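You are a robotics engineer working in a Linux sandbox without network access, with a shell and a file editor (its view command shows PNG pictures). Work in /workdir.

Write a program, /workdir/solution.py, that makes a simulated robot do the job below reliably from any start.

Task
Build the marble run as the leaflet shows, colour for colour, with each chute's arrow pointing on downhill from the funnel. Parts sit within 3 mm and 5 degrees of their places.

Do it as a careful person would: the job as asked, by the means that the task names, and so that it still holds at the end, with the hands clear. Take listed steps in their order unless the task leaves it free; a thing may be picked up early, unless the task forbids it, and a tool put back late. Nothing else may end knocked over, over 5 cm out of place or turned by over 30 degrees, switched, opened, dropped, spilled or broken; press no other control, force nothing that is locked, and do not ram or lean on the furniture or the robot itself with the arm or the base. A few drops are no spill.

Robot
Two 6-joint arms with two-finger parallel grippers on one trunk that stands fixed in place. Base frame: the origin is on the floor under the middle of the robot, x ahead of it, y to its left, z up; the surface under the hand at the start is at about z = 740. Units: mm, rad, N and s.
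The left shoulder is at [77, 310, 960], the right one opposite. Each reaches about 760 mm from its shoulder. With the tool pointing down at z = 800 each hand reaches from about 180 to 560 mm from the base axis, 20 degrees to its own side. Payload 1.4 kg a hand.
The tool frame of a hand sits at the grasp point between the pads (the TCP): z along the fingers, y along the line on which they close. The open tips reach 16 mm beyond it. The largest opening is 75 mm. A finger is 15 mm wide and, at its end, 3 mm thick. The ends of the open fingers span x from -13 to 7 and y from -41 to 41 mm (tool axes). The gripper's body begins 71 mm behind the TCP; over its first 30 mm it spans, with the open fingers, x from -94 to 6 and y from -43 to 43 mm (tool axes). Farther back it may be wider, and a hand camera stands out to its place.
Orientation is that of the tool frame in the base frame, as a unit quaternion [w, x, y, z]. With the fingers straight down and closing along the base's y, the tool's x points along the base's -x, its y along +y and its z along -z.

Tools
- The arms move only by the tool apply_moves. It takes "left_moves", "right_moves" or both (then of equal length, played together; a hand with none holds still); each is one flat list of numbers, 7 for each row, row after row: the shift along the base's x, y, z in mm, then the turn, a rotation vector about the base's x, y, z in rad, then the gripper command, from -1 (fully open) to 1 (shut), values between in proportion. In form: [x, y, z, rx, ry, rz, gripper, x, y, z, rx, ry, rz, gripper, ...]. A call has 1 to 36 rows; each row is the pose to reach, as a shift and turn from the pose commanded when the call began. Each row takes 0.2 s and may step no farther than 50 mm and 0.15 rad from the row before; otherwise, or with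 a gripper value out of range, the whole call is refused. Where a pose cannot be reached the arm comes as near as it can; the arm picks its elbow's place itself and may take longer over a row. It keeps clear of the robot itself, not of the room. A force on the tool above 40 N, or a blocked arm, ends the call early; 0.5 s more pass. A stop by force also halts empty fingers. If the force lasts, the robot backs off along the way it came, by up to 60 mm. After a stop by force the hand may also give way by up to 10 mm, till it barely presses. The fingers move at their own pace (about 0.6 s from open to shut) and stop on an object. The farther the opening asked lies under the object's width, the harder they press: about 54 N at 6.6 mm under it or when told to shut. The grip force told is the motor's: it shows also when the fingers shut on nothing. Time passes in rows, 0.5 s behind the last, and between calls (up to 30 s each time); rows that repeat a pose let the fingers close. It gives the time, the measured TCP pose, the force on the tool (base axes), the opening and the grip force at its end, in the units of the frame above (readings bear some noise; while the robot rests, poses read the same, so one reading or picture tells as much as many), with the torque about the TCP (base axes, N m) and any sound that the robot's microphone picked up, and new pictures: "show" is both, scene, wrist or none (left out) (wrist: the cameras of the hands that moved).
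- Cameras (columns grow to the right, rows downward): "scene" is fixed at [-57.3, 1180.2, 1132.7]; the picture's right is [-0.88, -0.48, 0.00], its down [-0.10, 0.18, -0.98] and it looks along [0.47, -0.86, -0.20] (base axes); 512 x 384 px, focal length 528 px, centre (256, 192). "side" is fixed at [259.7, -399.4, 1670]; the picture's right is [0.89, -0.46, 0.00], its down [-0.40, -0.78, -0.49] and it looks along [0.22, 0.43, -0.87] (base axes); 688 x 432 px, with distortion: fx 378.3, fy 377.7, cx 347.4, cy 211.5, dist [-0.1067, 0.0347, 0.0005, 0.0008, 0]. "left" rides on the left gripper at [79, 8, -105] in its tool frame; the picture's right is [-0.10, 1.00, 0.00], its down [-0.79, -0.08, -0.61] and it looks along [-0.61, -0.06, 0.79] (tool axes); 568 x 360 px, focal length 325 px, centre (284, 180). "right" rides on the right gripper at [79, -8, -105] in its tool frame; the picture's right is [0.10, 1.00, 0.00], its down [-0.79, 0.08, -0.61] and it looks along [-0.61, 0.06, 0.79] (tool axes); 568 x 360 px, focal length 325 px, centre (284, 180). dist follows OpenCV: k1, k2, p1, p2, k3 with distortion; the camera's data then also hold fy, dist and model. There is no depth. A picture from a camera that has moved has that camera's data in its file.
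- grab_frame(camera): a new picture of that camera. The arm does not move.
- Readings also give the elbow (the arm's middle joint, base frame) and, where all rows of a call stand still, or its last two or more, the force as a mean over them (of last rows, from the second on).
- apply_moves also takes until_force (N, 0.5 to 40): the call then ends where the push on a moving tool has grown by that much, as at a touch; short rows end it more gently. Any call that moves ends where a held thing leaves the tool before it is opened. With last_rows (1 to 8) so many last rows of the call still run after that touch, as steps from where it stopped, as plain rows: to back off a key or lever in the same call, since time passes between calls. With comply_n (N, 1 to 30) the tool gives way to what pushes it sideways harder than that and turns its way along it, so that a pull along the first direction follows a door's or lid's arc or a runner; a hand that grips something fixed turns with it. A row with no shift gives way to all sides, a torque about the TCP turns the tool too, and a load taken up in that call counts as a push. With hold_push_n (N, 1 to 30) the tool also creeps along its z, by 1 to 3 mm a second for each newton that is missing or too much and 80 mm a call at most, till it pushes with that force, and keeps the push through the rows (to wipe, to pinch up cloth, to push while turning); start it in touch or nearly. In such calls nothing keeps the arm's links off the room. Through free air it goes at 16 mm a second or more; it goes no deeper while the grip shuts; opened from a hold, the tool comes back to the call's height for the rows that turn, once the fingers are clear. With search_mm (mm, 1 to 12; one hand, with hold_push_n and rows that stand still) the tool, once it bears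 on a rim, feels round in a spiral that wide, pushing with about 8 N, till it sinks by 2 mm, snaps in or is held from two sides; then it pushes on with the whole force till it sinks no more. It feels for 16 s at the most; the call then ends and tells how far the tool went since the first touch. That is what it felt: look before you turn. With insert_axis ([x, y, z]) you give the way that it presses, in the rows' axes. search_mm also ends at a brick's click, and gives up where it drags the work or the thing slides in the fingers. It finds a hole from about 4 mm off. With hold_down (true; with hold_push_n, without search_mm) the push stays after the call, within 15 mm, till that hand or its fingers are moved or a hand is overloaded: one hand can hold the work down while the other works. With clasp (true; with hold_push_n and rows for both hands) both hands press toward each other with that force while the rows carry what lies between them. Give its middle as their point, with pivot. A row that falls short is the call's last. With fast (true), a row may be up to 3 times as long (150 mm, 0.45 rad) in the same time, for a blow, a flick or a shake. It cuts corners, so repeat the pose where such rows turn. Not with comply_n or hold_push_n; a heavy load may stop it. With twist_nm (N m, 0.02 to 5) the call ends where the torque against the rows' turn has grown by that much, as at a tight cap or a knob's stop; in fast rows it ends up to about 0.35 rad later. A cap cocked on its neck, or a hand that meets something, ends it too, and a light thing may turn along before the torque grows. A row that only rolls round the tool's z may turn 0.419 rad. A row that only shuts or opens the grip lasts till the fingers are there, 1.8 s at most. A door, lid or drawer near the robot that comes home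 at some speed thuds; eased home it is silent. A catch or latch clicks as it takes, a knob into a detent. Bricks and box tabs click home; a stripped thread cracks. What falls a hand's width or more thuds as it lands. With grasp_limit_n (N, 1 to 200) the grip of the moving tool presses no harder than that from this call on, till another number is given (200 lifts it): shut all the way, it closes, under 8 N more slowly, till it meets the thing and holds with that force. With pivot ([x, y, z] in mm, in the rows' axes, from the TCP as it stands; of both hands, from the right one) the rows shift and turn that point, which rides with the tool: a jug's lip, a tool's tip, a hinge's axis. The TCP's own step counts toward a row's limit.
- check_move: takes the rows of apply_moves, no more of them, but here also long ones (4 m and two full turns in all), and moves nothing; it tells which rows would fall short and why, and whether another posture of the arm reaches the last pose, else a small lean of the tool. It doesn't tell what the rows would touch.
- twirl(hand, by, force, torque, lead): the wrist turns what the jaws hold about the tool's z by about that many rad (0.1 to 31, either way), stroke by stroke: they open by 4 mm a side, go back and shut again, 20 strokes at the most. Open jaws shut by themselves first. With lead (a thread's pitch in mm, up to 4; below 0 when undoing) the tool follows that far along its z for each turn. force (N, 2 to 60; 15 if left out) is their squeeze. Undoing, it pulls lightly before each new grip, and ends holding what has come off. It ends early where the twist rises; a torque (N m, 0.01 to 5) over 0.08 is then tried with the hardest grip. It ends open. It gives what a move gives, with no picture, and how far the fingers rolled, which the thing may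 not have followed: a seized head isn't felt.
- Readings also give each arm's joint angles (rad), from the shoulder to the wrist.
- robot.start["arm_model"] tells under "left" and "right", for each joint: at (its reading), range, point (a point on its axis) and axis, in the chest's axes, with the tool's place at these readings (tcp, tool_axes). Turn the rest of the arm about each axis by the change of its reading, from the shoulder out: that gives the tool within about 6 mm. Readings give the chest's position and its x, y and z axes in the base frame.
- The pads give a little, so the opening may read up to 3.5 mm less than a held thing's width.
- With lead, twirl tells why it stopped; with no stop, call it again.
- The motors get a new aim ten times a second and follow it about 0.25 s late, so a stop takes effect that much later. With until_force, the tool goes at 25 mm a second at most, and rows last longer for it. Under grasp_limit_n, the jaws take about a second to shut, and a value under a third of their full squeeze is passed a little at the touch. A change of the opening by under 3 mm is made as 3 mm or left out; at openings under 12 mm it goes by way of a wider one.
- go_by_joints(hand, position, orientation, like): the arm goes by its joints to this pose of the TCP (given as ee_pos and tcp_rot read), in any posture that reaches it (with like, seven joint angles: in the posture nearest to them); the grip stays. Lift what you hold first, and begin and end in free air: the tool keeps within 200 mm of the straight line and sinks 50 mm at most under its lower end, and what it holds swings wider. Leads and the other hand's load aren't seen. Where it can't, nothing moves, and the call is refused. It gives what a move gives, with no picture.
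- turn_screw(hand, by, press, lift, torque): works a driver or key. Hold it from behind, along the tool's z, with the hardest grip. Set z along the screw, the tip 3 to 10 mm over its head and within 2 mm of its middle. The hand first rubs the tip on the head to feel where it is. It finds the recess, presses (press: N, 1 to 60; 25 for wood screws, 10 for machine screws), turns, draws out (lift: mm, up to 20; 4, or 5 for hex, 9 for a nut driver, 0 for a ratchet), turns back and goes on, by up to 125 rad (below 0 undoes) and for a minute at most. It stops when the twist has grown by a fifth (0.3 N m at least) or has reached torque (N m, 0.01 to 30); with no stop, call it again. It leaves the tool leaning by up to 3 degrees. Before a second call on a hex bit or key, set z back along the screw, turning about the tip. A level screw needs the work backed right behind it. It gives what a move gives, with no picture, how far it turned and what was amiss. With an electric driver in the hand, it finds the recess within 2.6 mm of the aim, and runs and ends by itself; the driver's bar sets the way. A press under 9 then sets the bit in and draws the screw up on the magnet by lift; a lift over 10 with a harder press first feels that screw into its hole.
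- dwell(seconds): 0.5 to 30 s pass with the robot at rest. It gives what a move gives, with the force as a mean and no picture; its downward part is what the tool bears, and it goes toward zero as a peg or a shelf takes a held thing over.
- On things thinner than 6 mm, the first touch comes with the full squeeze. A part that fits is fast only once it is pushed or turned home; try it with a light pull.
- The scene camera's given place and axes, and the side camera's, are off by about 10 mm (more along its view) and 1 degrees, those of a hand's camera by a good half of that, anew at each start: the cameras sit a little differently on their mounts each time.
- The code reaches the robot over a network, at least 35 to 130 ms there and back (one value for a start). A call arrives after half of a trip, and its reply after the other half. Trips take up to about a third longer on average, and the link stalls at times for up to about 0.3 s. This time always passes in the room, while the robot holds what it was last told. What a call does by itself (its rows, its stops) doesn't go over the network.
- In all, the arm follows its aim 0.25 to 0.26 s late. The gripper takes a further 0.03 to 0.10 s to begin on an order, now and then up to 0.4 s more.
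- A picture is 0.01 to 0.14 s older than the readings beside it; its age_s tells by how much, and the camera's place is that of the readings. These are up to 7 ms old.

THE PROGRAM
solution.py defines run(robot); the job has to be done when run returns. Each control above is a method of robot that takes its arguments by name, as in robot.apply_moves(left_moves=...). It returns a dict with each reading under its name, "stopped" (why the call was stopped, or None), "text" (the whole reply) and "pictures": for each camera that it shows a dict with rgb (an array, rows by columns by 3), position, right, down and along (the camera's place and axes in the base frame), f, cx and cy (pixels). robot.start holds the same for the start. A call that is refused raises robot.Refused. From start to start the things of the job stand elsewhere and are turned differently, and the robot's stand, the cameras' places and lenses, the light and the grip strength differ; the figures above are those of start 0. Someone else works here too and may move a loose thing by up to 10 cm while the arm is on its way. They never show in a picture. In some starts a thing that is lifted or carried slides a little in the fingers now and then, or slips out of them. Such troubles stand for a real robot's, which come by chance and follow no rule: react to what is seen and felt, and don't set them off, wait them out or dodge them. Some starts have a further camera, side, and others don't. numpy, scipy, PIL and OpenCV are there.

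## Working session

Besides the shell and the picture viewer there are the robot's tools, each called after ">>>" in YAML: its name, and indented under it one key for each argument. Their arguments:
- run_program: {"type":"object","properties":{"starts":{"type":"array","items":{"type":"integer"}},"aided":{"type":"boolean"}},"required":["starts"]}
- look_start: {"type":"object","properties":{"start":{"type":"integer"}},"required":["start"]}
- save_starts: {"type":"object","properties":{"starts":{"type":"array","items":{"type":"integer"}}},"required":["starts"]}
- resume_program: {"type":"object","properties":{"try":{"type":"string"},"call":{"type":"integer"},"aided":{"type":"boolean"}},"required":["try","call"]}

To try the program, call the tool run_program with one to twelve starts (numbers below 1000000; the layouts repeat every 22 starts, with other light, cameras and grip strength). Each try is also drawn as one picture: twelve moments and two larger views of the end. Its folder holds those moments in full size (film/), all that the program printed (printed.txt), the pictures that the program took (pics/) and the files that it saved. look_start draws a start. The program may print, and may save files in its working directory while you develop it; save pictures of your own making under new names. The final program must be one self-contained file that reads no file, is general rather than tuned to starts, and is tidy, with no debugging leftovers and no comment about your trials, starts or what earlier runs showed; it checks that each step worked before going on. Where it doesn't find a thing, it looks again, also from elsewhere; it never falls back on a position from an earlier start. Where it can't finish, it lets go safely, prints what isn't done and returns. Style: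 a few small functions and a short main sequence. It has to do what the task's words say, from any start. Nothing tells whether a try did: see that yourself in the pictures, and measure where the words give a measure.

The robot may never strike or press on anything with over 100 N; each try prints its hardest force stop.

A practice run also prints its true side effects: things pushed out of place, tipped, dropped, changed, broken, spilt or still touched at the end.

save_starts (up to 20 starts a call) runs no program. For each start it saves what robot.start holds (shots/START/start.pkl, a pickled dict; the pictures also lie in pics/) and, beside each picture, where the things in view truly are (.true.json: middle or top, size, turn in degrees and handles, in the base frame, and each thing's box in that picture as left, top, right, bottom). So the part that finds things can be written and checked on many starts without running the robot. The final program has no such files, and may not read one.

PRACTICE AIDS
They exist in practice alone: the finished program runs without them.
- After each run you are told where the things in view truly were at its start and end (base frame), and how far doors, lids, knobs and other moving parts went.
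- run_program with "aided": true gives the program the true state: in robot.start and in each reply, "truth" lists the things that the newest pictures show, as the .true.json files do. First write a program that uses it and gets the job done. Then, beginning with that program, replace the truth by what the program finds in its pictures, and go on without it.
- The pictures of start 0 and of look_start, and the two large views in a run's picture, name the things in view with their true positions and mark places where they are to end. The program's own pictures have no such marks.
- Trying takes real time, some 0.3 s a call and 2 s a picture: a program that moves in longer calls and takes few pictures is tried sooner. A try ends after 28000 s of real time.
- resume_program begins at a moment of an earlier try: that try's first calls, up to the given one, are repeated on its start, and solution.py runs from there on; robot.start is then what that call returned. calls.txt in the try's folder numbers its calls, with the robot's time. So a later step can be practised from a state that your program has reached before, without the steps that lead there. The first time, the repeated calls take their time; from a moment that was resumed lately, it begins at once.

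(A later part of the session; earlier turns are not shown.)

>>> run_program:
  starts: [0,11]
  aided: true

```text
start 0: the program ran to its end; ended at 233 s after 98 calls; force stops 0; side effects: none; picture: runs/024_start0/film.png
truly, at the start (base frame, mm): marble run base middle [574.0, 42.0, 755.0], turned -95.0 degrees; red column middle [483.0, 208.0, 769.0], turned -56.0 degrees; red column middle [692.0, -102.0, 769.0], turned -77.0 degrees; red column middle [470.0, 402.0, 769.0], turned -125.0 degrees; blue column middle [470.0, -121.0, 769.0], turned -103.0 degrees; blue column middle [417.0, 285.0, 769.0], turned -98.0 degrees; yellow column middle [468.0, -290.0, 769.0], turned -98.0 degrees; green column middle [554.0, 213.0, 769.0], turned -90.0 degrees; orange chute middle [615.0, 252.0, 769.0], turned -82.0 degrees; purple chute middle [548.0, -204.0, 769.0], turned 96.0 degrees; teal chute middle [619.0, -158.0, 769.0], turned -82.0 degrees; yellow funnel middle [713.0, 284.0, 768.0], turned -110.0 degrees; pink turret middle [478.0, -214.0, 768.0], turned -77.0 degrees; pink turret middle [493.0, 284.0, 768.0], turned -65.0 degrees; pink turret middle [740.0, -203.0, 768.0], turned -61.0 degrees
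truly, at the end (base frame, mm): marble run base middle [574.0, 42.0, 755.0], turned -95.0 degrees; red column middle [483.0, 208.0, 769.0], turned -56.0 degrees; red column middle [692.0, -102.0, 769.0], turned -77.0 degrees; red column middle [470.0, 402.0, 769.0], turned -125.0 degrees; blue column middle [470.0, -121.0, 769.0], turned -103.0 degrees; blue column middle [626.0, -320.0, 769.0], turned -139.0 degrees; yellow column middle [468.0, -290.0, 769.0], turned -98.0 degrees; green column middle [533.0, 186.0, 769.0], turned -94.0 degrees; orange chute middle [615.0, 252.0, 769.0], turned -82.0 degrees; purple chute middle [548.0, -204.0, 769.0], turned 96.0 degrees; teal chute middle [661.0, -139.0, 757.0], turned -43.0 degrees; yellow funnel middle [571.0, 363.0, 768.0], turned -101.0 degrees; pink turret middle [478.0, -214.0, 768.0], turned -77.0 degrees; pink turret middle [493.0, 284.0, 768.0], turned -65.0 degrees; pink turret middle [740.0, -203.0, 768.0], turned -61.0 degrees
calls 98 robot time 233.0 real 99 cpu 26

start 11: the program ran to its end; ended at 497 s after 217 calls; force stops 0; side effects: none; picture: runs/024_start11/film.png
truly, at the start (base frame, mm): marble run base middle [570.0, 57.0, 755.0], turned -80.0 degrees; red column middle [485.0, 223.0, 769.0], turned -74.0 degrees; red column middle [689.0, -93.0, 769.0], turned -119.0 degrees; red column middle [534.0, 356.0, 769.0], turned -91.0 degrees; blue column middle [450.0, -126.0, 769.0], turned -118.0 degrees; blue column middle [409.0, 284.0, 769.0], turned -83.0 degrees; yellow column middle [450.0, -257.0, 769.0], turned -64.0 degrees; green column middle [559.0, 213.0, 769.0], turned -96.0 degrees; orange chute middle [626.0, 288.0, 769.0], turned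 -95.0 degrees; purple chute middle [543.0, -212.0, 769.0], turned 86.0 degrees; teal chute middle [625.0, -149.0, 769.0], turned -88.0 degrees; yellow funnel middle [706.0, 225.0, 768.0], turned -90.0 degrees; pink turret middle [417.0, -190.0, 768.0], turned -92.0 degrees; pink turret middle [493.0, 287.0, 768.0], turned -92.0 degrees; pink turret middle [712.0, -224.0, 768.0], turned -111.0 degrees
truly, at the end (base frame, mm): marble run base middle [570.0, 57.0, 755.0], turned -80.0 degrees; red column middle [485.0, 223.0, 769.0], turned -74.0 degrees; red column middle [689.0, -93.0, 769.0], turned -119.0 degrees; red column middle [534.0, 356.0, 769.0], turned -91.0 degrees; blue column middle [457.0, -189.0, 769.0], turned -115.0 degrees; blue column middle [456.0, -326.0, 769.0], turned -143.0 degrees; yellow column middle [450.0, -257.0, 769.0], turned -64.0 degrees; green column middle [583.0, 203.0, 758.0], turned -108.0 degrees; orange chute middle [626.0, 288.0, 769.0], turned -95.0 degrees; purple chute middle [541.0, -213.0, 769.0], turned 83.0 degrees; teal chute middle [571.0, -272.0, 757.0], turned -126.0 degrees; yellow funnel middle [503.0, -81.0, 765.0], turned -42.0 degrees; pink turret middle [412.0, -32.0, 762.0], turned -76.0 degrees; pink turret middle [493.0, 287.0, 768.0], turned -92.0 degrees; pink turret middle [712.0, -224.0, 768.0], turned -111.0 degrees
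calls 217 robot time 496.8 real 223 cpu 52
```

```bash
cd /workdir && wc -l src/*.py && cat src/a_geometry.py
```

```text
  310 src/a_geometry.py
  657 src/b_vision.py
  372 src/c_planning.py
  201 src/d_arm.py
  326 src/e_main.py
 1866 total
"""Builds the marble run of the leaflet with two arms and their hand cameras.

Units are mm and rad. A pose is a 4 x 4 matrix; most geometry also takes stacks of poses.
"""
from collections import Counter, namedtuple
from contextlib import suppress
from functools import lru_cache
from itertools import product

import cv2
import numpy as np
from scipy.linalg import block_diag
from scipy.optimize import least_squares
from scipy.spatial.transform import Rotation

TABLE = 740.0
SOCKETS = {"red": (-55, 55), "blue": (55, 55), "yellow": (55, -55), "green": (-55, -55)}
FIRST_FOOT, STOREY, SPIGOT = 20.0, 48.0, 10.0

# A place of the leaflet: the part, the towers it stands in (a chute's arrow points from the
# first to the second) and its storey.
Place = namedtuple("Place", "colour kind towers storey")
LEAFLET = [
    [Place(colour, "column", (colour,), 0) for colour in ("red", "blue", "yellow", "green")],
    [Place("blue", "column", ("blue",), 1), Place("red", "column", ("red",), 1)],
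    [Place("teal", "chute", ("yellow", "green"), 1)],
    [Place("red", "column", ("red",), 2)],
    [Place("purple", "chute", ("blue", "yellow"), 2)],
    [Place("orange", "chute", ("red", "blue"), 3)],
    [Place("pink", "turret", ("blue",), 4), Place("pink", "turret", ("green",), 2),
     Place("pink", "turret", ("yellow",), 3), Place("yellow", "funnel", ("red",), 4)],
]
PLACES = [place for step in LEAFLET for place in step]


# ---------------------------------------------------------------- poses

X, Y, Z = 0, 1, 2


def shift(offset):
    offset = np.asarray(offset, float)
    pose = np.tile(np.eye(4), offset.shape[:-1] + (1, 1))
    pose[..., :3, 3] = offset
    return pose


def turn(axis, angle):
    pose = np.tile(np.eye(4), np.shape(angle) + (1, 1))
    i, j = (axis + 1) % 3, (axis + 2) % 3
    pose[..., i, i] = pose[..., j, j] = np.cos(angle)
    pose[..., j, i], pose[..., i, j] = np.sin(angle), -np.sin(angle)
    return pose


def twist(motion):
    """The pose for a shift and a rotation vector."""
    pose = shift(motion[:3])
    pose[:3, :3] = Rotation.from_rotvec(motion[3:6]).as_matrix()
    return pose


def difference(goal, pose):
    """The shift and the rotation vector from pose to goal, in the outer frame's axes."""
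    turned = Rotation.from_matrix(goal[:3, :3] @ pose[:3, :3].T)
    return np.r_[goal[:3, 3] - pose[:3, 3], turned.as_rotvec()]


def near(pose, other, distance, angle):
    change = difference(pose, other)
    return norm(change[:3]) < distance and norm(change[3:]) < angle


def moved(pose, points):
    return np.asarray(points) @ np.swapaxes(pose[..., :3, :3], -1, -2) + pose[..., None, :3, 3]


def raised(pose, height):
    return shift((0, 0, height)) @ pose


def aim(heading, pitch):
    """The tool pointing down, then leaning forward by pitch, its jaws closing level."""
    return turn(Z, heading) @ turn(Y, np.pi - pitch)


def unit(vector):
    return vector / norm(vector)


inverse, norm = np.linalg.inv, np.linalg.norm


# ---------------------------------------------------------------- the arm

SIDES = {"left": 1, "right": -1}
LINKS = [((0, 0, 0), Z), ((20, 0, 0), Y), ((0, 0, 264), Y), ((245, 0, 60), Y),
         ((0, 0, -74.3), X), ((0, 0, 0), Z)]
FLANGE = turn(Y, np.pi) @ shift((44, 0, 166))
UPPER_ARM, FOREARM, ELBOW_BEND, LEAST_BEND = 264.0, np.hypot(245, 60), np.arctan2(245, 60), 0.12
LIMITS = np.array([[-2.4, -1.5, LEAST_BEND - ELBOW_BEND, -3.08, -1.5, -2.03],
                   [2.4, 2.0, 1.45, -0.05, 1.5, 2.03]])


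def shoulder(side):
    return np.array([60.0, 300.0 * SIDES[side], 960.0])


def joint_frames(side, q):
    """The poses of the six joints and of the tool."""
    frames = [shift(shoulder(side))]
    for i, (offset, axis) in enumerate(LINKS):
        frames.append(frames[-1] @ shift(offset) @ turn(axis, q[..., i]))
    return frames[1:] + [frames[-1] @ FLANGE]


def tool_pose(side, q):
    return joint_frames(side, q)[-1]


def jacobian(side, q, point):
    """How a point riding with the tool shifts and turns with each joint."""
    frames = joint_frames(side, q)
    axes = np.array([frame[:3, axis] for frame, (_, axis) in zip(frames, LINKS)])
    levers = point - np.array([frame[:3, 3] for frame in frames[:6]])
    return np.vstack([np.cross(axes, levers).T, axes.T])


def solve_joints(side, pose, least_bend=LEAST_BEND):
    """The joint angles for a pose, with the elbow all but straight where it is out of reach."""
    wrist = pose @ inverse(FLANGE)
    x, y, z = np.moveaxis(wrist[..., :3, 3] - shoulder(side), -1, 0)
    heading = np.arctan2(y, x)
    m = turn(Z, -heading) @ wrist
    lean = np.arctan2(m[..., 0, 2], m[..., 2, 2])
    out, up = np.hypot(x, y) - 20 + 74.3 * np.sin(lean), z + 74.3 * np.cos(lean)
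    cosine = (out ** 2 + up ** 2 - UPPER_ARM ** 2 - FOREARM ** 2) / (2 * UPPER_ARM * FOREARM)
    bend = np.maximum(np.arccos(np.clip(cosine, -1, 1)), least_bend)
    lift = np.arctan2(out, up) - np.arctan2(FOREARM * np.sin(bend),
                                            UPPER_ARM + FOREARM * np.cos(bend))
    elbow = bend - ELBOW_BEND
    return np.stack([heading, lift, elbow, lean - lift - elbow,
                     -np.arcsin(np.clip(m[..., 1, 2], -1, 1)),
                     np.arctan2(m[..., 1, 0], m[..., 1, 1])], -1)


def bend_of(q):
    return q[..., 2] + ELBOW_BEND


def leeway(q):
    """How far the joints are from the nearest of their limits."""
    return np.minimum(q - LIMITS[0], LIMITS[1] - q).min(-1)


# The outline of a finger in the tool frame, with y counted from its pad.
FINGER = np.array([[-48.3, 1.8, -33.6], [-6.4, -0.3, 13.7], [4.7, 0.2, 15.4], [5.5, 2.4, 15.2],
                   [5.7, 7.3, -12.3], [5.8, 23.7, -51.8]])


def nominal_mount(side):
    """The hand camera in the tool frame: x right, y down, z along its view."""
    s = SIDES[side]
    axes = [[-0.1 * s, 0.995, 0], [-0.787, -0.08 * s, -0.611], [-0.608, -0.0615 * s, 0.791]]
    pose = shift((79, 7.8 * s, -104.7))
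    pose[:3, :3] = Rotation.from_matrix(np.transpose(axes)).as_matrix()
    return pose


def both_fingers(points, gap):
    points = points + (0, gap / 2, 0)
    return np.vstack([points, points * (1, -1, 1)])


def along(corners, counts):
    """Points spread over the sides of a chain of corners."""
    corners = np.asarray(corners, float)
    return np.vstack([a + (np.arange(n)[:, None] + 0.5) / max(n, 1) * (b - a)
                      for a, b, n in zip(corners, corners[1:], counts)])


def grid(*ranges):
    return np.stack(np.meshgrid(*ranges, indexing="ij"), -1).reshape(-1, len(ranges)).astype(float)


def hand_points(mount, gap):
    """Points on the outside of the fingers, gripper, camera and wrist, in the tool frame."""
    finger = np.vstack([FINGER[1:], along(FINGER, (5, 0, 0, 2, 3)),
                        [(-6, 2.5, 13), (-18, 5, -3), (-30, 9, -18), (-48, 12, -34),
                         (-66, 14, -56), (-28, 20, -52)]])
    body = grid((-94, -69, -44, -19, 6), (-43, -22, 0, 22, 43), (-66,))
    sides = grid((-94, -44, 6), (-45, 0, 45), (-101, -140))
    wrist = grid((-125, -85, -5), (-38, 0, 38), (-150, -200))
    camera = moved(mount, grid((-13, 0, 13), (-13, 13), (-27, -14, -1)))
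    stalk = along([(6, 0, -116), camera.mean(0)], (4,)) + (0, 0, 4)
    return np.vstack([both_fingers(finger, gap), body, sides, wrist, camera, stalk])


def forearm_points(side, q):
    """Points on the lower side of the forearm and of the wrist's motors."""
    frames = joint_frames(side, q)
    return np.concatenate([moved(frames[2], grid((80, 130, 180, 230, 280), (-35, 0, 35), (22,))),
                           moved(frames[3], grid((-40, 40), (-40, 0, 40), (-40, -100)))], -2)


# ---------------------------------------------------------------- the parts

RING = np.linspace(0, 2 * np.pi, 48, endpoint=False)
TUBE, PLUG = 17.6, 14.3


def lathe(profile, x=0, y=0):
    return np.vstack([np.c_[x + r * np.cos(RING), y + r * np.sin(RING), np.full(len(RING), z)]
                      for r, z in profile])


def stem(top, x=0):
    return [lathe([(PLUG, 0), (PLUG, SPIGOT)], x), lathe([(TUBE, SPIGOT), (TUBE, top)], x)]


def trough(start, end):
    return np.array([(x, y, z - 0.131 * x) for x in (start, end) for y in (-12.5, 12.5)
                     for z in (19.2, 32.8)])


# The convex pieces of each kind of part; z runs up from its foot, a chute's arrow along x.
SHAPES = {
    "column": stem(58),
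    "turret": stem(22) + [lathe([(21.9, 22), (21.9, 30.3), (2.1, 55.8)])],
    "funnel": stem(34) + [lathe([(TUBE, 34), (39.5, 50), (39.5, 57.6)])],
    "chute": stem(58, -55) + stem(58, 55) + [trough(-42, 0), trough(0, 42)],
}
PLATE = moved(turn(Z, np.arange(4) * np.pi / 2), np.vstack(
    [lathe([(18, 0), (18, 14.5)], 76.3, 76.3)[np.tile(RING < 1.6, 2)],
     grid((94.3,), np.linspace(-70, 70, 15), (0, 14.5))])).reshape(-1, 3)
FEET = {kind: np.array([(-55.0, 0, 0), (55.0, 0, 0)] if kind == "chute" else [(0.0, 0, 0)])
        for kind in SHAPES}

# Each kind as short upright drums (x, y, z, radius, half height), for keeping clear of it.
DRUMS = {
    "column": [(0, 0, z, TUBE, 7) for z in (7, 22, 37, 51)],
    "turret": [(0, 0, 9, TUBE, 9), (0, 0, 26, 22, 5), (0, 0, 36, 17, 5), (0, 0, 48, 9, 8)],
    "funnel": [(0, 0, 9, TUBE, 9), (0, 0, 27, TUBE, 9), (0, 0, 41, 30, 5), (0, 0, 52, 39.5, 6)],
    "chute": [(x, 0, z, TUBE, 7) for x in (-55, 55) for z in (7, 22, 37, 51)]
             + [(x, 0, 26 - 0.131 * x, 13.5, 7) for x in range(-33, 34, 11)],
    "base": [(x, y, 2, 25, 2) for x, y in grid(*[np.linspace(-70, 70, 6)] * 2)]
            + [(0.97 * x, 0.97 * y, 7, 7, 7.5) for x, y, z in PLATE if z == 0]
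            + [(x, y, 15, TUBE, 15) for x, y in SOCKETS.values()],
}


def seat(place):
    """The pose of a place in the frame of the base."""
    first, last = np.array(SOCKETS[place.towers[0]]), np.array(SOCKETS[place.towers[-1]])
    x, y = last - first
    return shift((*(first + last) / 2, FIRST_FOOT + STOREY * place.storey)) @ turn(Z, np.arctan2(y, x))


def coloured_pieces(colour, kind):
    if kind != "base":
        return [(colour, piece) for piece in SHAPES[kind]]
    sockets = [(name, lathe(profile, *at)) for name, at in SOCKETS.items()
               for profile in ([(22.3, 3.4), (TUBE, 7.5)], [(TUBE, 7.5), (TUBE, 29.8)])]
    return [("pale", PLATE)] + sockets


def turned_like(kind, pose, model):
    """Of the poses in which a part looks and fits the same, the one turned most like the model."""
    m = pose[:3, :3].T @ model[:3, :3]
    return pose if kind == "chute" else pose @ turn(Z, np.arctan2(m[1, 0] - m[0, 1], m[0, 0] + m[1, 1]))


def on_table(kind, pose):
    """The pose shifted up or down till the part touches the table."""
    points = PLATE if kind == "base" else np.vstack(SHAPES[kind])
    return raised(pose, TABLE - moved(pose, points)[:, Z].min())


class Thing:
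    """A part or the base. Its pose is kept in the frame of what carries it: the table (None),
    the base or an arm."""

    def __init__(self, colour, kind, pose):
        self.colour, self.kind, self.local = colour, kind, pose
        self.pieces = coloured_pieces(colour, kind)
        self.carrier = self.place = self.held = self.hold = None
        self.rim = TABLE
        self.change, self.seen, self.arrow = np.zeros(6), 0, 0.0

    @property
    def pose(self):
        return self.local if self.carrier is None else self.carrier.pose @ self.local

    def visible_pieces(self):
        """The pieces, placed, without the spigots that are sunk below the rim they go into."""
        pieces = [(colour, moved(self.pose, piece)) for colour, piece in self.pieces]
        return [(colour, points) for colour, points in pieces if points[:, Z].mean() > self.rim]

    def motion(self):
        """The twist about the origin that each element of a correction gives the thing."""
        axes, position = self.pose[:3, :3], self.pose[:3, 3]
        return np.block([[axes, np.cross(position, axes.T).T], [np.zeros((3, 3)), axes]])

    def correct(self, change):
        self.local = self.local @ twist(change)

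    def __str__(self):
        return f"{self.colour} {self.kind}"
```

```bash
cd /workdir && cat src/b_vision.py
```

```text
# ---------------------------------------------------------------- pictures

# For each colour, rows of weights on a pixel's log(rgb + 0.05), rgb and 1: the best row wins.
COLOURS = {
    "red": [(7, -7.8, -11.3, 31.9, -55.3, 56.1, -33.2)],
    "orange": [(18.1, 10.4, -36.2, -33.7, -61.3, 133.1, -29.3),
               (-2.9, 10.1, -24.7, 39.8, -27.9, 27.1, -46.9)],
    "yellow": [(4.2, 28.2, -51.1, -51.7, -43.3, 157, -51.1),
               (-5.4, 34.8, -35.6, -34.3, 24.8, 30.1, -20.7)],
    "green": [(-11.1, 44.3, -32.3, -75.9, -0.5, 82.6, 4)],
    "teal": [(-19.7, 31.5, -11.5, -74.7, 0.2, 72.7, 7.9)],
    "blue": [(-12.7, 11.8, 3.3, -47.7, -71, 113.6, 13.5)],
    "purple": [(4.7, -4.3, -1.9, -38.1, -90.6, 134.8, 2.5)],
    "pink": [(7, -0.7, -10.2, 4.9, -106.4, 118.1, -8.5),
             (-10.5, 40.8, -38.4, 10.9, -149, 173.5, -22.7)],
    "pale": [(0.4, 15.5, -14.7, -54.7, -32.7, 93.3, 9.9),
             (-1.1, 17.3, -19.9, -25, -48.8, 87, -9.1)],
    "table": [(3.6, 21.1, -25.4, -43.8, -55.7, 89.9, 4.9),
              (-0.7, 17.1, -19.8, -26.2, -48.2, 86.3, -8.4),
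              (1.5, 13.3, -4.9, -12, -31.7, 2.2, 25.9),
              (0, 0, 0, 0, 0, 0, 0)],
}
SHADE = {name: i for i, name in enumerate(COLOURS)}
DARK = 0.13
FOCAL, NEAREST, CENTRE, SIZE = 324.8, 8.0, np.array([283.5, 179.5]), np.array([568, 360])

# A piece of a thing as drawn, points on its visible outline, and how well it shows in a picture.
Patch = namedtuple("Patch", "distance thing shade pixels points")
Outline = namedtuple("Outline", "points pixels normals shades")
Match = namedtuple("Match", "area share fill bare edges support")


def to_pixels(points):
    return CENTRE + FOCAL * points[..., :2] / np.maximum(points[..., 2:], 1)


def sample(image, pixels, outside=None):
    border = cv2.BORDER_REPLICATE if outside is None else cv2.BORDER_CONSTANT
    return cv2.remap(image, pixels.astype(np.float32), None, cv2.INTER_LINEAR,
                     borderMode=border, borderValue=outside or 0)


def across(image, pixels, normals, steps):
    return sample(image, pixels[:, None] + steps[:, None] * normals[:, None])


def classify(rgb):
    """For each colour, a map of how likely the pixels are to have it."""
    soft = cv2.GaussianBlur(rgb, (0, 0), 0.7).reshape(-1, 3).T
    features = np.vstack([np.log(soft + 0.05), soft, np.ones_like(soft[:1])])
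    scores = [np.float32(rows) @ features for rows in COLOURS.values()]
    highest = np.vstack(scores).max(0)
    odds = np.array([np.exp(np.maximum(score - highest, -30)).sum(0) for score in scores])
    return (odds / odds.sum(0)).reshape(-1, *rgb.shape[:2])


def finger_edges(mount, gap):
    """Points on the fingers' outlines, and their normals in the picture."""
    counts = (24, 3, 2, 10, 18) if gap > 20 else (0, 0, 2, 10, 18)
    points = along(FINGER, counts)
    ahead = points + 0.01 * np.repeat(np.diff(FINGER, axis=0), counts, 0)
    points, ahead = both_fingers(points, gap), both_fingers(ahead, gap)
    tangents = to_pixels(moved(inverse(mount), ahead)) - to_pixels(moved(inverse(mount), points))
    return points, tangents[:, ::-1] * (1, -1) / norm(tangents, axis=1)[:, None]


def contrast(slopes, pixels, normals):
    return norm(sum(sample(slopes[i], pixels) * normals[..., i, None] for i in (X, Y)), axis=-1)


def find_mount(side, shots):
    """Where the hand camera really sits, from the fingers in pictures at several openings."""
    nominal, slopes = nominal_mount(side), []
    for gap, rgb in shots:
        soft = cv2.GaussianBlur(np.sqrt(rgb.astype(np.float32) / 255), (0, 0), 1.0)
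        slopes.append((gap, (cv2.Sobel(soft, -1, 1, 0) / 8, cv2.Sobel(soft, -1, 0, 1) / 8)))

    def best_shift(depth):
        shifts, score = grid(np.arange(-14, 14.1, 0.7), np.arange(-14, 14.1, 0.7), (depth,)), 0
        for gap, slope in slopes:
            points, normals = finger_edges(nominal, gap)
            edge = contrast(slope, to_pixels(moved(inverse(nominal), points) - shifts[:, None]), normals)
            score = score + (edge / (edge + 0.02)).mean(1)
        return score.max(), tuple(shifts[score.argmax()])

    def misfit(change):
        errors = [((to_pixels(moved(inverse(nominal @ twist(change)), points)) - pixels) * normals).sum(1)
                  * weights for points, pixels, normals, weights in found]
        errors = 2 * np.concatenate(errors)
        return np.r_[np.sign(errors) * np.sqrt(np.log1p(errors ** 2)) / 2, change / np.repeat((6, 0.01), 3)]

    change = np.r_[max(best_shift(depth) for depth in range(-20, 21, 2))[1], 0, 0, 0]
    for reach in (4, 2.5, 2.5):
        mount, steps, found = nominal @ twist(change), np.arange(-reach, reach + 0.1, 0.25), []
        for gap, slope in slopes:
            points, normals = finger_edges(mount, gap)
            pixels = to_pixels(moved(inverse(mount), points))
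            edge = contrast(slope, pixels[:, None] + steps[:, None] * normals[:, None], normals[:, None])
            peak = edge.max(1)
            ridge = np.maximum(edge - 0.7 * peak[:, None], 1e-9)
            offsets = ridge @ steps / ridge.sum(1)
            found.append((points, pixels + offsets[:, None] * normals, normals, peak / (peak + 0.02)))
        change = least_squares(misfit, change, x_scale=np.repeat((1, 0.005), 3), max_nfev=15).x
    return nominal @ twist(change)


def finger_mask(mount, gap):
    mask = np.zeros(SIZE[::-1], np.uint8)
    fingers = both_fingers(np.vstack([FINGER, [(5.8, 23.7, -64), (-70, 2, -64)]]), gap)
    rail = np.array([(9, -70, -62), (9, 70, -62), (-60, 70, -66), (-60, -70, -66.0)])
    for corners in np.split(fingers, 2) + [rail]:
        cv2.fillPoly(mask, [np.rint(to_pixels(moved(inverse(mount), corners))).astype(np.int32)], 1)
    return cv2.dilate(mask, np.ones((7, 7), np.uint8)) > 0


class View:
    """A picture of a hand camera, and the comparison of things with it."""

    def __init__(self, arm, rgb):
        self.arm, rgb = arm, rgb.astype(np.float32) / 255
        self.light, self.shades = rgb ** 2.2, classify(rgb)
        self.hidden = finger_mask(arm.mount, arm.gap)
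        self.dark = np.float32((cv2.blur(rgb, (3, 3)).max(2) < DARK) & ~self.hidden)
        self.patches = self.labels = None

    @property
    def camera(self):
        return self.arm.pose @ self.arm.mount

    def draw(self, things):
        """Paints the things' pieces from back to front; labels tells the piece at each pixel."""
        to_camera, self.patches = inverse(self.camera), []
        for thing in things:
            for colour, points in thing.visible_pieces():
                seen = moved(to_camera, points)
                pixels = CENTRE + FOCAL * seen[:, :2] / np.maximum(seen[:, 2:], NEAREST)
                if seen[:, Z].max() > NEAREST and (pixels.max(0) > 0).all() and (pixels.min(0) < SIZE).all():
                    hull = cv2.convexHull(pixels.astype(np.float32), returnPoints=False)[:, 0]
                    distance = np.inf if colour == "pale" else norm(seen.mean(0))
                    self.patches.append(Patch(distance, thing, SHADE[colour], pixels[hull], points[hull]))
        self.patches.sort(key=lambda patch: -patch.distance)
        self.labels = np.full(SIZE[::-1], -1, np.int16)
        for label, patch in enumerate(self.patches):
            cv2.fillConvexPoly(self.labels, np.rint(patch.pixels * 16).astype(np.int32), label, shift=4)
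        self.painted = np.array([patch.shade for patch in self.patches] + [-1])

    def owned(self, things):
        return np.array([patch.thing in things for patch in self.patches] + [False])

    def outline(self, thing):
        """Where the drawn thing borders on something farther back of another colour."""
        rows = [np.zeros((0, 6))]
        for label in np.flatnonzero(self.owned([thing])):
            patch = self.patches[label]
            sides = np.roll(patch.pixels, -1, 0) - patch.pixels
            lengths = np.maximum(norm(sides, axis=1), 1e-6)
            ends = np.cumsum(lengths)
            steps = np.arange(0, ends[-1] - 1e-3, max(8 if patch.shade == SHADE["pale"] else 3, ends[-1] / 500))
            i = np.searchsorted(ends, steps, "right")
            back = ((ends[i] - steps) / lengths[i])[:, None]
            points = patch.points[i] * back + np.roll(patch.points, -1, 0)[i] * (1 - back)
            rows.append(np.c_[points, sides[i, ::-1] * (1, -1) / lengths[i, None], np.full(len(i), label)])
        rows = np.vstack(rows)
        seen = moved(inverse(self.camera), rows[:, :3])
        pixels = to_pixels(seen)
        inside = ((pixels > 5) & (pixels < SIZE - 6)).all(1) & (seen[:, Z] > 5 * NEAREST)
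        pixels, normals, label = pixels[inside], rows[inside, 3:5], rows[inside, 5].astype(int)
        inner, edge, outer = (tuple(np.rint(pixels + step * normals).astype(int).T[::-1]) for step in (-1.5, 0, 2.5))
        inner, outer, shades = self.labels[inner], self.labels[outer], self.painted[label]
        keep = (self.owned([thing])[inner] & (self.painted[inner] == shades) & (outer < label)
                & (self.painted[outer] != shades) & ~self.hidden[edge])
        outline = Outline(rows[inside, :3][keep], pixels[keep], normals[keep], shades[keep])
        if thing.kind in ("column", "chute"):
            for top in moved(thing.pose, FEET[thing.kind] + (0, 0, STOREY + SPIGOT)):
                self.leave_out_opening(outline, top, thing.pose[:3, Z])
        return outline

    def leave_out_opening(self, outline, top, axis):
        """Moves the outline to the near rim of a tube whose opening is seen flat and dark."""
        offsets, sight = outline.points - top, unit(top - self.camera[:3, 3])
        rim = (offsets @ axis > -0.1) & (norm(offsets, axis=1) < TUBE + 1)
        if rim.any() and -0.3 < sight @ axis < 0:
            away = unit(sight - (sight @ axis) * axis)
            points = outline.points[rim] - 2 * np.outer(np.maximum(offsets[rim] @ away, 0), away)
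            pixels = to_pixels(moved(inverse(self.camera), points))
            opening = across(self.dark, pixels, outline.pixels[rim] - pixels, np.linspace(0, 2, 9))
            if opening.mean() > 0.15:
                outline.points[rim], outline.pixels[rim] = points, pixels

    def edges(self, outline, reach):
        """How far outside each outline point its colour really ends, and whether it does."""
        if not len(outline.pixels):
            return np.zeros(0), np.zeros(0, bool)
        steps, width = np.arange(-reach - 3, reach + 3.1, 0.5), 6
        shade = np.zeros((len(outline.pixels), len(steps) + 1), np.float32)
        for index in np.unique(outline.shades):
            own = outline.shades == index
            shade[own, 1:] = across(self.shades[index], outline.pixels[own], outline.normals[own], steps)
        sums, i = np.cumsum(shade, 1), np.arange(width, len(steps) - width)
        drops = (sums[:, i] - sums[:, i - width] - sums[:, i + width + 1] + sums[:, i + 1]) / width
        best = np.argmax(drops * (1 - 0.3 * (steps[i] / reach) ** 2), 1)
        rough, fine = steps[i][best], np.arange(-2.5, 2.6, 0.25)
        light = across(self.light, outline.pixels + rough[:, None] * outline.normals, outline.normals, fine)
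        light = light - light[:, -2:].mean(1, keepdims=True)
        step = light[:, :2].mean(1, keepdims=True)
        share = np.clip((light * step).sum(2) / ((step * step).sum(2) + 1e-8), 0, 1)
        offsets = rough - 2.5 + 0.25 * (share.sum(1) - share[:, [0, -1]].mean(1))
        return offsets, drops[np.arange(len(best)), best] > 0.4

    def sensitivity(self, outline):
        """How far each outline point moves outward in the picture with a twist of its thing."""
        camera = self.camera
        seen = moved(inverse(camera), outline.points)
        slope = np.c_[outline.normals, -(outline.normals * seen[:, :2]).sum(1) / seen[:, Z]]
        slope = (slope * FOCAL / seen[:, 2:]) @ camera[:3, :3].T
        return np.c_[slope, np.cross(outline.points, slope)]

    def biases(self, outline):
        """How far, in pixels, blur may shift a whole outline, and shade its top and its bottom."""
        camera = self.camera
        upward = outline.normals @ camera[Z, :2]
        scale = FOCAL / norm(outline.points - camera[:3, 3], axis=1)
        return np.c_[np.full(len(scale), 0.2), 0.5 * scale * np.maximum(upward, 0),
                     0.35 * scale * np.maximum(-upward, 0)]

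    def best_shift(self, things, radius):
        """The shift in pixels that brings the drawn things best onto their colours."""
        coloured = self.owned(things) & (self.painted != SHADE["pale"])
        pixels = np.argwhere(coloured[self.labels] & ~self.hidden)
        pixels = pixels[::len(pixels) // 500 + 1]
        shades = self.painted[self.labels[tuple(pixels.T)]]
        shifts = grid(*[np.arange(-radius, radius + 1, 3)] * 2)
        scores = -0.1 * (len(pixels) + 1) * (norm(shifts, axis=1) / radius) ** 2
        for index in np.unique(shades):
            image = np.where(self.hidden, np.float32(0.5), self.shades[index])
            scores += sample(image, pixels[shades == index, ::-1] + shifts[:, None], 0.5).sum(1)
        return shifts[scores.argmax()]

    def match(self, thing):
        """How much of the drawn thing is visible, has its colour, is bare and has its edges."""
        visible = self.owned([thing])[self.labels] & ~self.hidden
        rows, columns = np.nonzero(visible & (self.dark < 1))
        own = self.shades[self.painted[self.labels[rows, columns]], rows, columns]
        bare = self.shades[SHADE["table"], rows, columns]
        if thing.kind != "base":
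            bare = bare + self.shades[SHADE["pale"], rows, columns]
        outline = self.outline(thing)
        offsets, found = self.edges(outline, 4)
        found &= abs(offsets) < 1.2 + 0.5 * FOCAL / norm(outline.points - self.camera[:3, 3], axis=1)
        area, edges = len(rows), len(found)
        share = self.votes(np.float32(visible), thing.pose[None], core_points(thing.kind))[0]
        return Match(area, share, own.sum() / max(area, 1), bare.sum() / max(area, 1), edges,
                     found.sum() / max(edges, 1))

    def unexplained(self, colour):
        """A map with 1 where the colour shows but isn't drawn, 0 where it may be covered, else -1."""
        painted = self.painted[self.labels]
        drawn = cv2.dilate(np.uint8(painted == SHADE[colour]), np.ones((7, 7), np.uint8)) > 0
        free = np.uint8((self.shades[SHADE[colour]] > 0.5) & ~drawn & ~self.hidden)
        free = cv2.morphologyEx(free, cv2.MORPH_OPEN, np.ones((3, 3), np.uint8)) > 0
        covered = self.hidden | drawn | ((painted >= 0) & (painted != SHADE["pale"]))
        return np.select([free, covered], [1, 0], -1).astype(np.float32)

    def votes(self, image, poses, points):
        """The mean of a map over the points, for each pose."""
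        seen = moved((inverse(self.camera) @ poses).astype(np.float32), np.float32(points))
        return np.concatenate([sample(image, to_pixels(some), 0.0).mean(1)
                               for some in np.array_split(seen, len(seen) // 30000 + 1)])
< truncated lines 269-371 >
...rms):
        self.arms, self.things, self.base, self.pictures = arms, [], None, 0
        self.covariance = block_diag(*[arm.first_spread() for arm in arms])

    def span(self, member):
        members = self.arms + self.things
        start = sum(len(other.change) for other in members[:members.index(member)])
        return slice(start, start + len(member.change))

    def loosen(self, member, covariance):
        self.covariance[self.span(member), self.span(member)] += covariance

    def put(self, thing, pose, covariance, carrier=None):
        """Starts the estimate of a thing afresh."""
        if thing not in self.things:
            self.things.append(thing)
            self.covariance = np.pad(self.covariance, (0, 6))
        thing.carrier, thing.change = carrier, np.zeros(6)
        thing.local = thing.held = pose if carrier is None else inverse(carrier.pose) @ pose
        self.covariance[self.span(thing)] = self.covariance[:, self.span(thing)] = 0
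        self.loosen(thing, covariance)

    def take(self, part, arm, hold, grip):
        """The fingers have closed on a part and have pushed this point of it to their middle."""
        aside = moved(inverse(arm.pose) @ part.pose, [grip])[0, Y]
        part.place, part.hold, part.rim, part.seen = None, hold, TABLE, -1
        self.put(part, shift(-aside * arm.pose[:3, Y]) @ part.pose, ANYHOW, arm)

    def let_go(self, part, place):
        pose = part.pose if place is None else turned_like(part.kind, self.goal(place), part.pose)
        self.put(part, on_table(part.kind, pose) if place is None else pose, RELEASED)

    def goal(self, place):
        """Where a part is to sit: on its place, as far off it as what it stands in is."""
        pose, offsets = self.base.pose @ seat(place), []
        for foot in moved(pose, FEET[place.kind]):
            below = [top - foot for thing in self.things if thing.place is not None
                     for top in moved(thing.pose, FEET[thing.kind] + (0, 0, STOREY))]
            offsets.append(next((offset for offset in below if norm(offset) < 5), np.zeros(3)))
        return shift(np.mean(offsets, 0)) @ pose

    def empty_places(self, colour, kind):
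        return [place for place in PLACES if place[:2] == (colour, kind) and not self.seated(place)]

    def adopt(self, view):
        """Counts the parts that are seen to sit in a place as built in."""
        for part in self.loose():
            for place in self.empty_places(part.colour, part.kind):
                goal = turned_like(part.kind, self.goal(place), part.pose)
                if part.seen == self.pictures and near(part.pose, goal, 16, 0.3):
                    part.rim = goal[Z, 3] + SPIGOT
                    pose, match = self.refit(view, part, goal, RELEASED)
                    if match.support > view.match(part).support - 0.1 and in_place(pose, goal, part.kind):
                        self.put(part, pose, SEATED, self.base)
                        part.place = place

    def forget(self, thing):
        for axis in (0, 1):
            self.covariance = np.delete(self.covariance, self.span(thing), axis)
        self.things.remove(thing)

    def parts(self, colour, kind):
        return [thing for thing in self.things if (thing.colour, thing.kind) == (colour, kind)]

    def loose(self):
        return [thing for thing in self.things if thing.carrier is None and thing is not self.base]

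    def complete(self):
        return self.base is not None and len(self.things) > sum(STOCK.values())

    def seated(self, place):
        return next((thing for thing in self.things if thing.place == place), None)

    def update(self, view):
        """Brings all estimates in line with a new picture."""
        self.pictures += 1
        self.age(view.arm)
        posterior = self.track(view, 30 if view.arm.located else 72)
        if self.find_base(view):
            posterior = self.track(view, 12)
        if self.base is not None and view.arm.located and self.recheck(view) | self.discover(view):
            posterior = self.fit_all(view, ROUGH_TO_FINE[2:])
        self.covariance = posterior
        self.check_arrows(view)
        self.adopt(view)

    def age(self, arm):
        """Allows for what may have changed since the last picture."""
        self.loosen(arm, arm.drift())
        for member in self.arms + self.things:
            member.change = 0 * member.change
        for thing in self.things:
            if thing.place is not None:
                self.put(thing, self.base.pose @ seat(thing.place), SEATED, self.base)
            elif thing.carrier is None:
                self.loosen(thing, spread(0.4, 0, 0, 0.004))
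            else:
                self.put(thing, thing.carrier.pose @ thing.held, in_fingers(thing), thing.carrier)

    def fit_all(self, view, reaches, shifts=None):
        return fit(view, self.things, self.things, self.arms + self.things, self.covariance, reaches, shifts)

    def track(self, view, radius):
        view.draw(self.things)
        standing = [thing for thing in self.things if thing.carrier is not view.arm]
        offset = view.best_shift(standing, radius)
        self.fit_all(view, (8,), {thing: offset * (thing in standing) for thing in self.things})
        return self.fit_all(view, ((20,) if radius > 40 else ()) + ROUGH_TO_FINE)

    def refit(self, view, thing, pose, covariance):
        """Fits one thing alone, from a guess. Returns its pose and match, and leaves it as it was."""
        before = thing.local, thing.change
        thing.local = pose if thing.carrier is None else inverse(thing.carrier.pose) @ pose
        thing.change = np.zeros(6)
        scene = self.things + [thing] * (thing not in self.things)
        fit(view, scene, [thing], [thing], covariance, ROUGH_TO_FINE)
        view.draw(scene)
        result = thing.pose, view.match(thing)
        thing.local, thing.change = before
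        view.draw(self.things)
        return result

    def find_base(self, view):
        """Searches the whole table for the base, unless it is where it was thought to be."""
        if self.base is not None:
            view.draw(self.things)
            match = view.match(self.base)
            view.arm.located |= shows(match)
            if shows(match, 0.35) or (view.arm.located and (match.area < 4000 or match.edges < 40)):
                return False
        base, arm = self.base or Thing("white", "base", np.eye(4)), view.arm
        poses = (shift(grid(np.arange(400, 800, 12), np.arange(-300, 300, 12), (TABLE,)))[:, None]
                 @ turn(Z, np.radians(np.arange(0, 360, 10)))).reshape(-1, 4, 4)
        maps = np.where(view.hidden, 0, 2 * view.shades - 1).astype(np.float32)
        marks = [(SHADE[name], lathe([(11, 20)], *at)[::12]) for name, at in SOCKETS.items()]
        marks.append((SHADE["pale"], grid((-80, 0, 80), (-80, 0, 80), (6,))))
        options, wrist = [], arm.first_spread()[3 + WRIST] / JOINT_ERROR[WRIST] ** 2
        for lean in (0,) if arm.located else (-0.1, -0.05, 0, 0.05, 0.1):
            arm.correct(lean * wrist)
            votes = sum(view.votes(maps[shade], poses, points) for shade, points in marks)
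            arm.correct(-lean * wrist)
            options.append((votes.max(), lean, votes.argmax()))
        votes, lean, best = max(options)
        if votes < 2:
            return False
        arm.correct(lean * wrist)
        arm.change = arm.change + lean * wrist
        self.base, arm.located = base, True
        self.put(base, poses[best], RESTING)
        return True

    def recheck(self, view):
        """Follows the parts that aren't where they were thought to be, or gives them up."""
        view.draw(self.things)
        changed = False
        for thing, match in [(thing, view.match(thing)) for thing in self.things]:
            if thing.carrier is view.arm:
                changed |= self.follow_load(view, thing, match)
            elif shows(match, 0.4 if match.fill > 0.85 else 0.5):
                thing.seen = self.pictures
            elif judged(match) and thing is not self.base:
                changed |= self.follow(view, thing, match)
        return changed

    def follow_load(self, view, part, match):
        """Takes the way a part sits in the fingers anew when it is first seen there or has slid."""
        pose, covariance = part.pose, 9 * in_fingers(part, 0.03)
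        if match.support < 0.85 and pose[Z, 3] > part.rim - 5:
            fits = [self.refit(view, part, guess, covariance) for guess in slipped_poses(part)]
            gain, pose = max(((better.support - match.support - 0.4 * norm(difference(pose, part.pose)[3:]), pose)
                              for pose, better in fits if better.edges > 0.6 * match.edges),
                             key=lambda entry: entry[0], default=(0, pose))
            if gain > 0.1:
                self.put(part, pose, in_fingers(part), view.arm)
                return True
        if part.seen < 0:
            part.held = part.local
        part.seen = self.pictures
        return False

    def follow(self, view, thing, match):
        standing = thing.carrier is None and thing.pose[Z, Z] > 0.99
        for covariance in [RESTING] * int(standing) + [ANYHOW] * int(match.share > 0.4 and match.edges > 40):
            pose, better = self.refit(view, thing, thing.pose, covariance)
            if shows(better, max(0.65, match.support + 0.3)) and better.edges > 0.6 * match.edges:
                if thing.place is not None and not in_place(pose, self.goal(thing.place), thing.kind):
                    thing.place, thing.carrier, thing.rim = None, None, TABLE
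                self.put(thing, pose, covariance, thing.carrier)
                thing.seen = self.pictures
                return True
        gone = match.bare > 0.45 and match.fill < 0.3 and match.share > 0.15
        wrong = match.share > 0.6 and match.fill < 0.8 and match.support < 0.3
        if gone or (wrong and thing.carrier is None):
            self.forget(thing)
            return True
        return False

    def discover(self, view):
        """Looks for parts in the patches of colour that no known thing accounts for."""
        changed = False
        view.draw(self.things)
        for colour in sorted({colour for colour, _ in STOCK}):
            image = view.unexplained(colour)
            _, blobs, stats, middles = cv2.connectedComponentsWithStats(np.uint8(image > 0))
            for blob in 1 + np.argsort(-stats[1:, cv2.CC_STAT_AREA])[:5]:
                spot, area = view.on_level(middles[blob], TABLE + 28), (image[blobs == blob] > 0).sum()
                if spot is None or norm(spot[:2]) > 900:
                    continue
                if area * (norm(spot - view.camera[:3, 3]) / FOCAL) ** 2 > 600 and area > 120:
                    changed |= self.identify(view, colour, image, spot)
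                    view.draw(self.things)
                    image = view.unexplained(colour)
        return changed

    def identify(self, view, colour, image, spot):
        kinds = [kind for shade, kind in STOCK if shade == colour]
        missing = [kind for kind in kinds if len(self.parts(colour, kind)) < STOCK[colour, kind]]
        standing = ((kind, pose) for kind in kinds for pose in guesses(view, kind, np.eye(4), image, spot))
        built_in = ((kind, self.goal(place)) for kind in missing for place in self.empty_places(colour, kind)
                    if view.votes(image, self.goal(place)[None], core_points(kind))[0] > 0.3)
        lying = ((kind, pose) for kind in missing for attitude in FALLEN[kind]
                 for pose in guesses(view, kind, attitude, image, spot))
        for choices, covariance in ((standing, RESTING), (built_in, ANYHOW / 25), (lying, ANYHOW / 9)):
            found = []
            for kind, guess in choices:
                thing = Thing(colour, kind, np.eye(4))
                pose, match = self.refit(view, thing, guess, covariance)
                if shows(match, 0.6 if kind in missing else 0.75) and match.edges > 20:
                    found.append((match.support ** 2 * match.fill * match.edges ** 0.5, thing, pose, match))
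            if found:
                _, thing, pose, match = max(found, key=lambda entry: entry[0])
                clear = match.share > (0.85 if choices is lying else 0.65)
                return clear and self.admit(thing, pose, covariance, thing.kind in missing)
        return False

    def admit(self, thing, pose, covariance, missing):
        """Takes in a new part, in place of the one longest unseen if its stock is complete."""
        if not missing:
            stale = [other for other in self.parts(thing.colour, thing.kind)
                     if other in self.loose() and other.seen < self.pictures]
            if not stale:
                return False
            self.forget(min(stale, key=lambda other: other.seen))
        self.put(thing, pose, covariance)
        thing.seen = self.pictures
        return True

    def check_arrows(self, view):
        """Gathers evidence on which way the troughs of the loose chutes slope."""
        chutes = [thing for thing in self.loose() if thing.kind == "chute" and thing.pose[Z, Z] > 0.9]
        for sign in (1, -1):
            view.draw(self.things)
            for chute in chutes:
                match = view.match(chute)
                chute.arrow += sign * match.support * match.edges
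            for chute in chutes:
                chute.local = chute.local @ turn(Z, np.pi)
        for chute in chutes:
            if chute.arrow < 0:
                chute.arrow = -chute.arrow
                self.put(chute, chute.pose @ turn(Z, np.pi), RESTING)


@lru_cache(None)
def core_points(kind):
    return np.vstack([lathe([(0.8 * r, z)], x, y)[::8] for x, y, z, r, _ in DRUMS[kind]])


def guesses(view, kind, attitude, image, spot):
    """The likeliest poses near a spot for a part in this attitude, either way round."""
    symmetric = kind != "chute" and abs(attitude[Z, Z]) > 0.99
    yaws = np.radians(np.arange(0, 1 if symmetric else 360, 10))
    centred = on_table(kind, attitude @ shift((0, 0, -29)))
    offsets = np.arange(-60, 61, 4 if symmetric else 6)
    poses = shift(grid(offsets + spot[X], offsets + spot[Y], (0,)))[:, None] @ turn(Z, yaws) @ centred
    votes = view.votes(image, poses.reshape(-1, 4, 4), core_points(kind)).reshape(poses.shape[:2])
    best, yaw = np.unravel_index(votes.argmax(), votes.shape)
    if votes.max() < 0.45:
        return []
    return [poses[best, yaw]] + ([] if symmetric else [poses[best, (yaw + 18) % 36]])


def in_place(pose, goal, kind):
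    """Whether a part at this pose has gone all the way down into its place."""
    off = moved(inverse(goal) @ pose, FEET[kind]) - FEET[kind]
    return (-6 < off[:, Z].min() and off[:, Z].max() < 2.4 and norm(off[:, :2], axis=1).max() < 5
            and pose[Z, Z] > np.cos(0.06))
```

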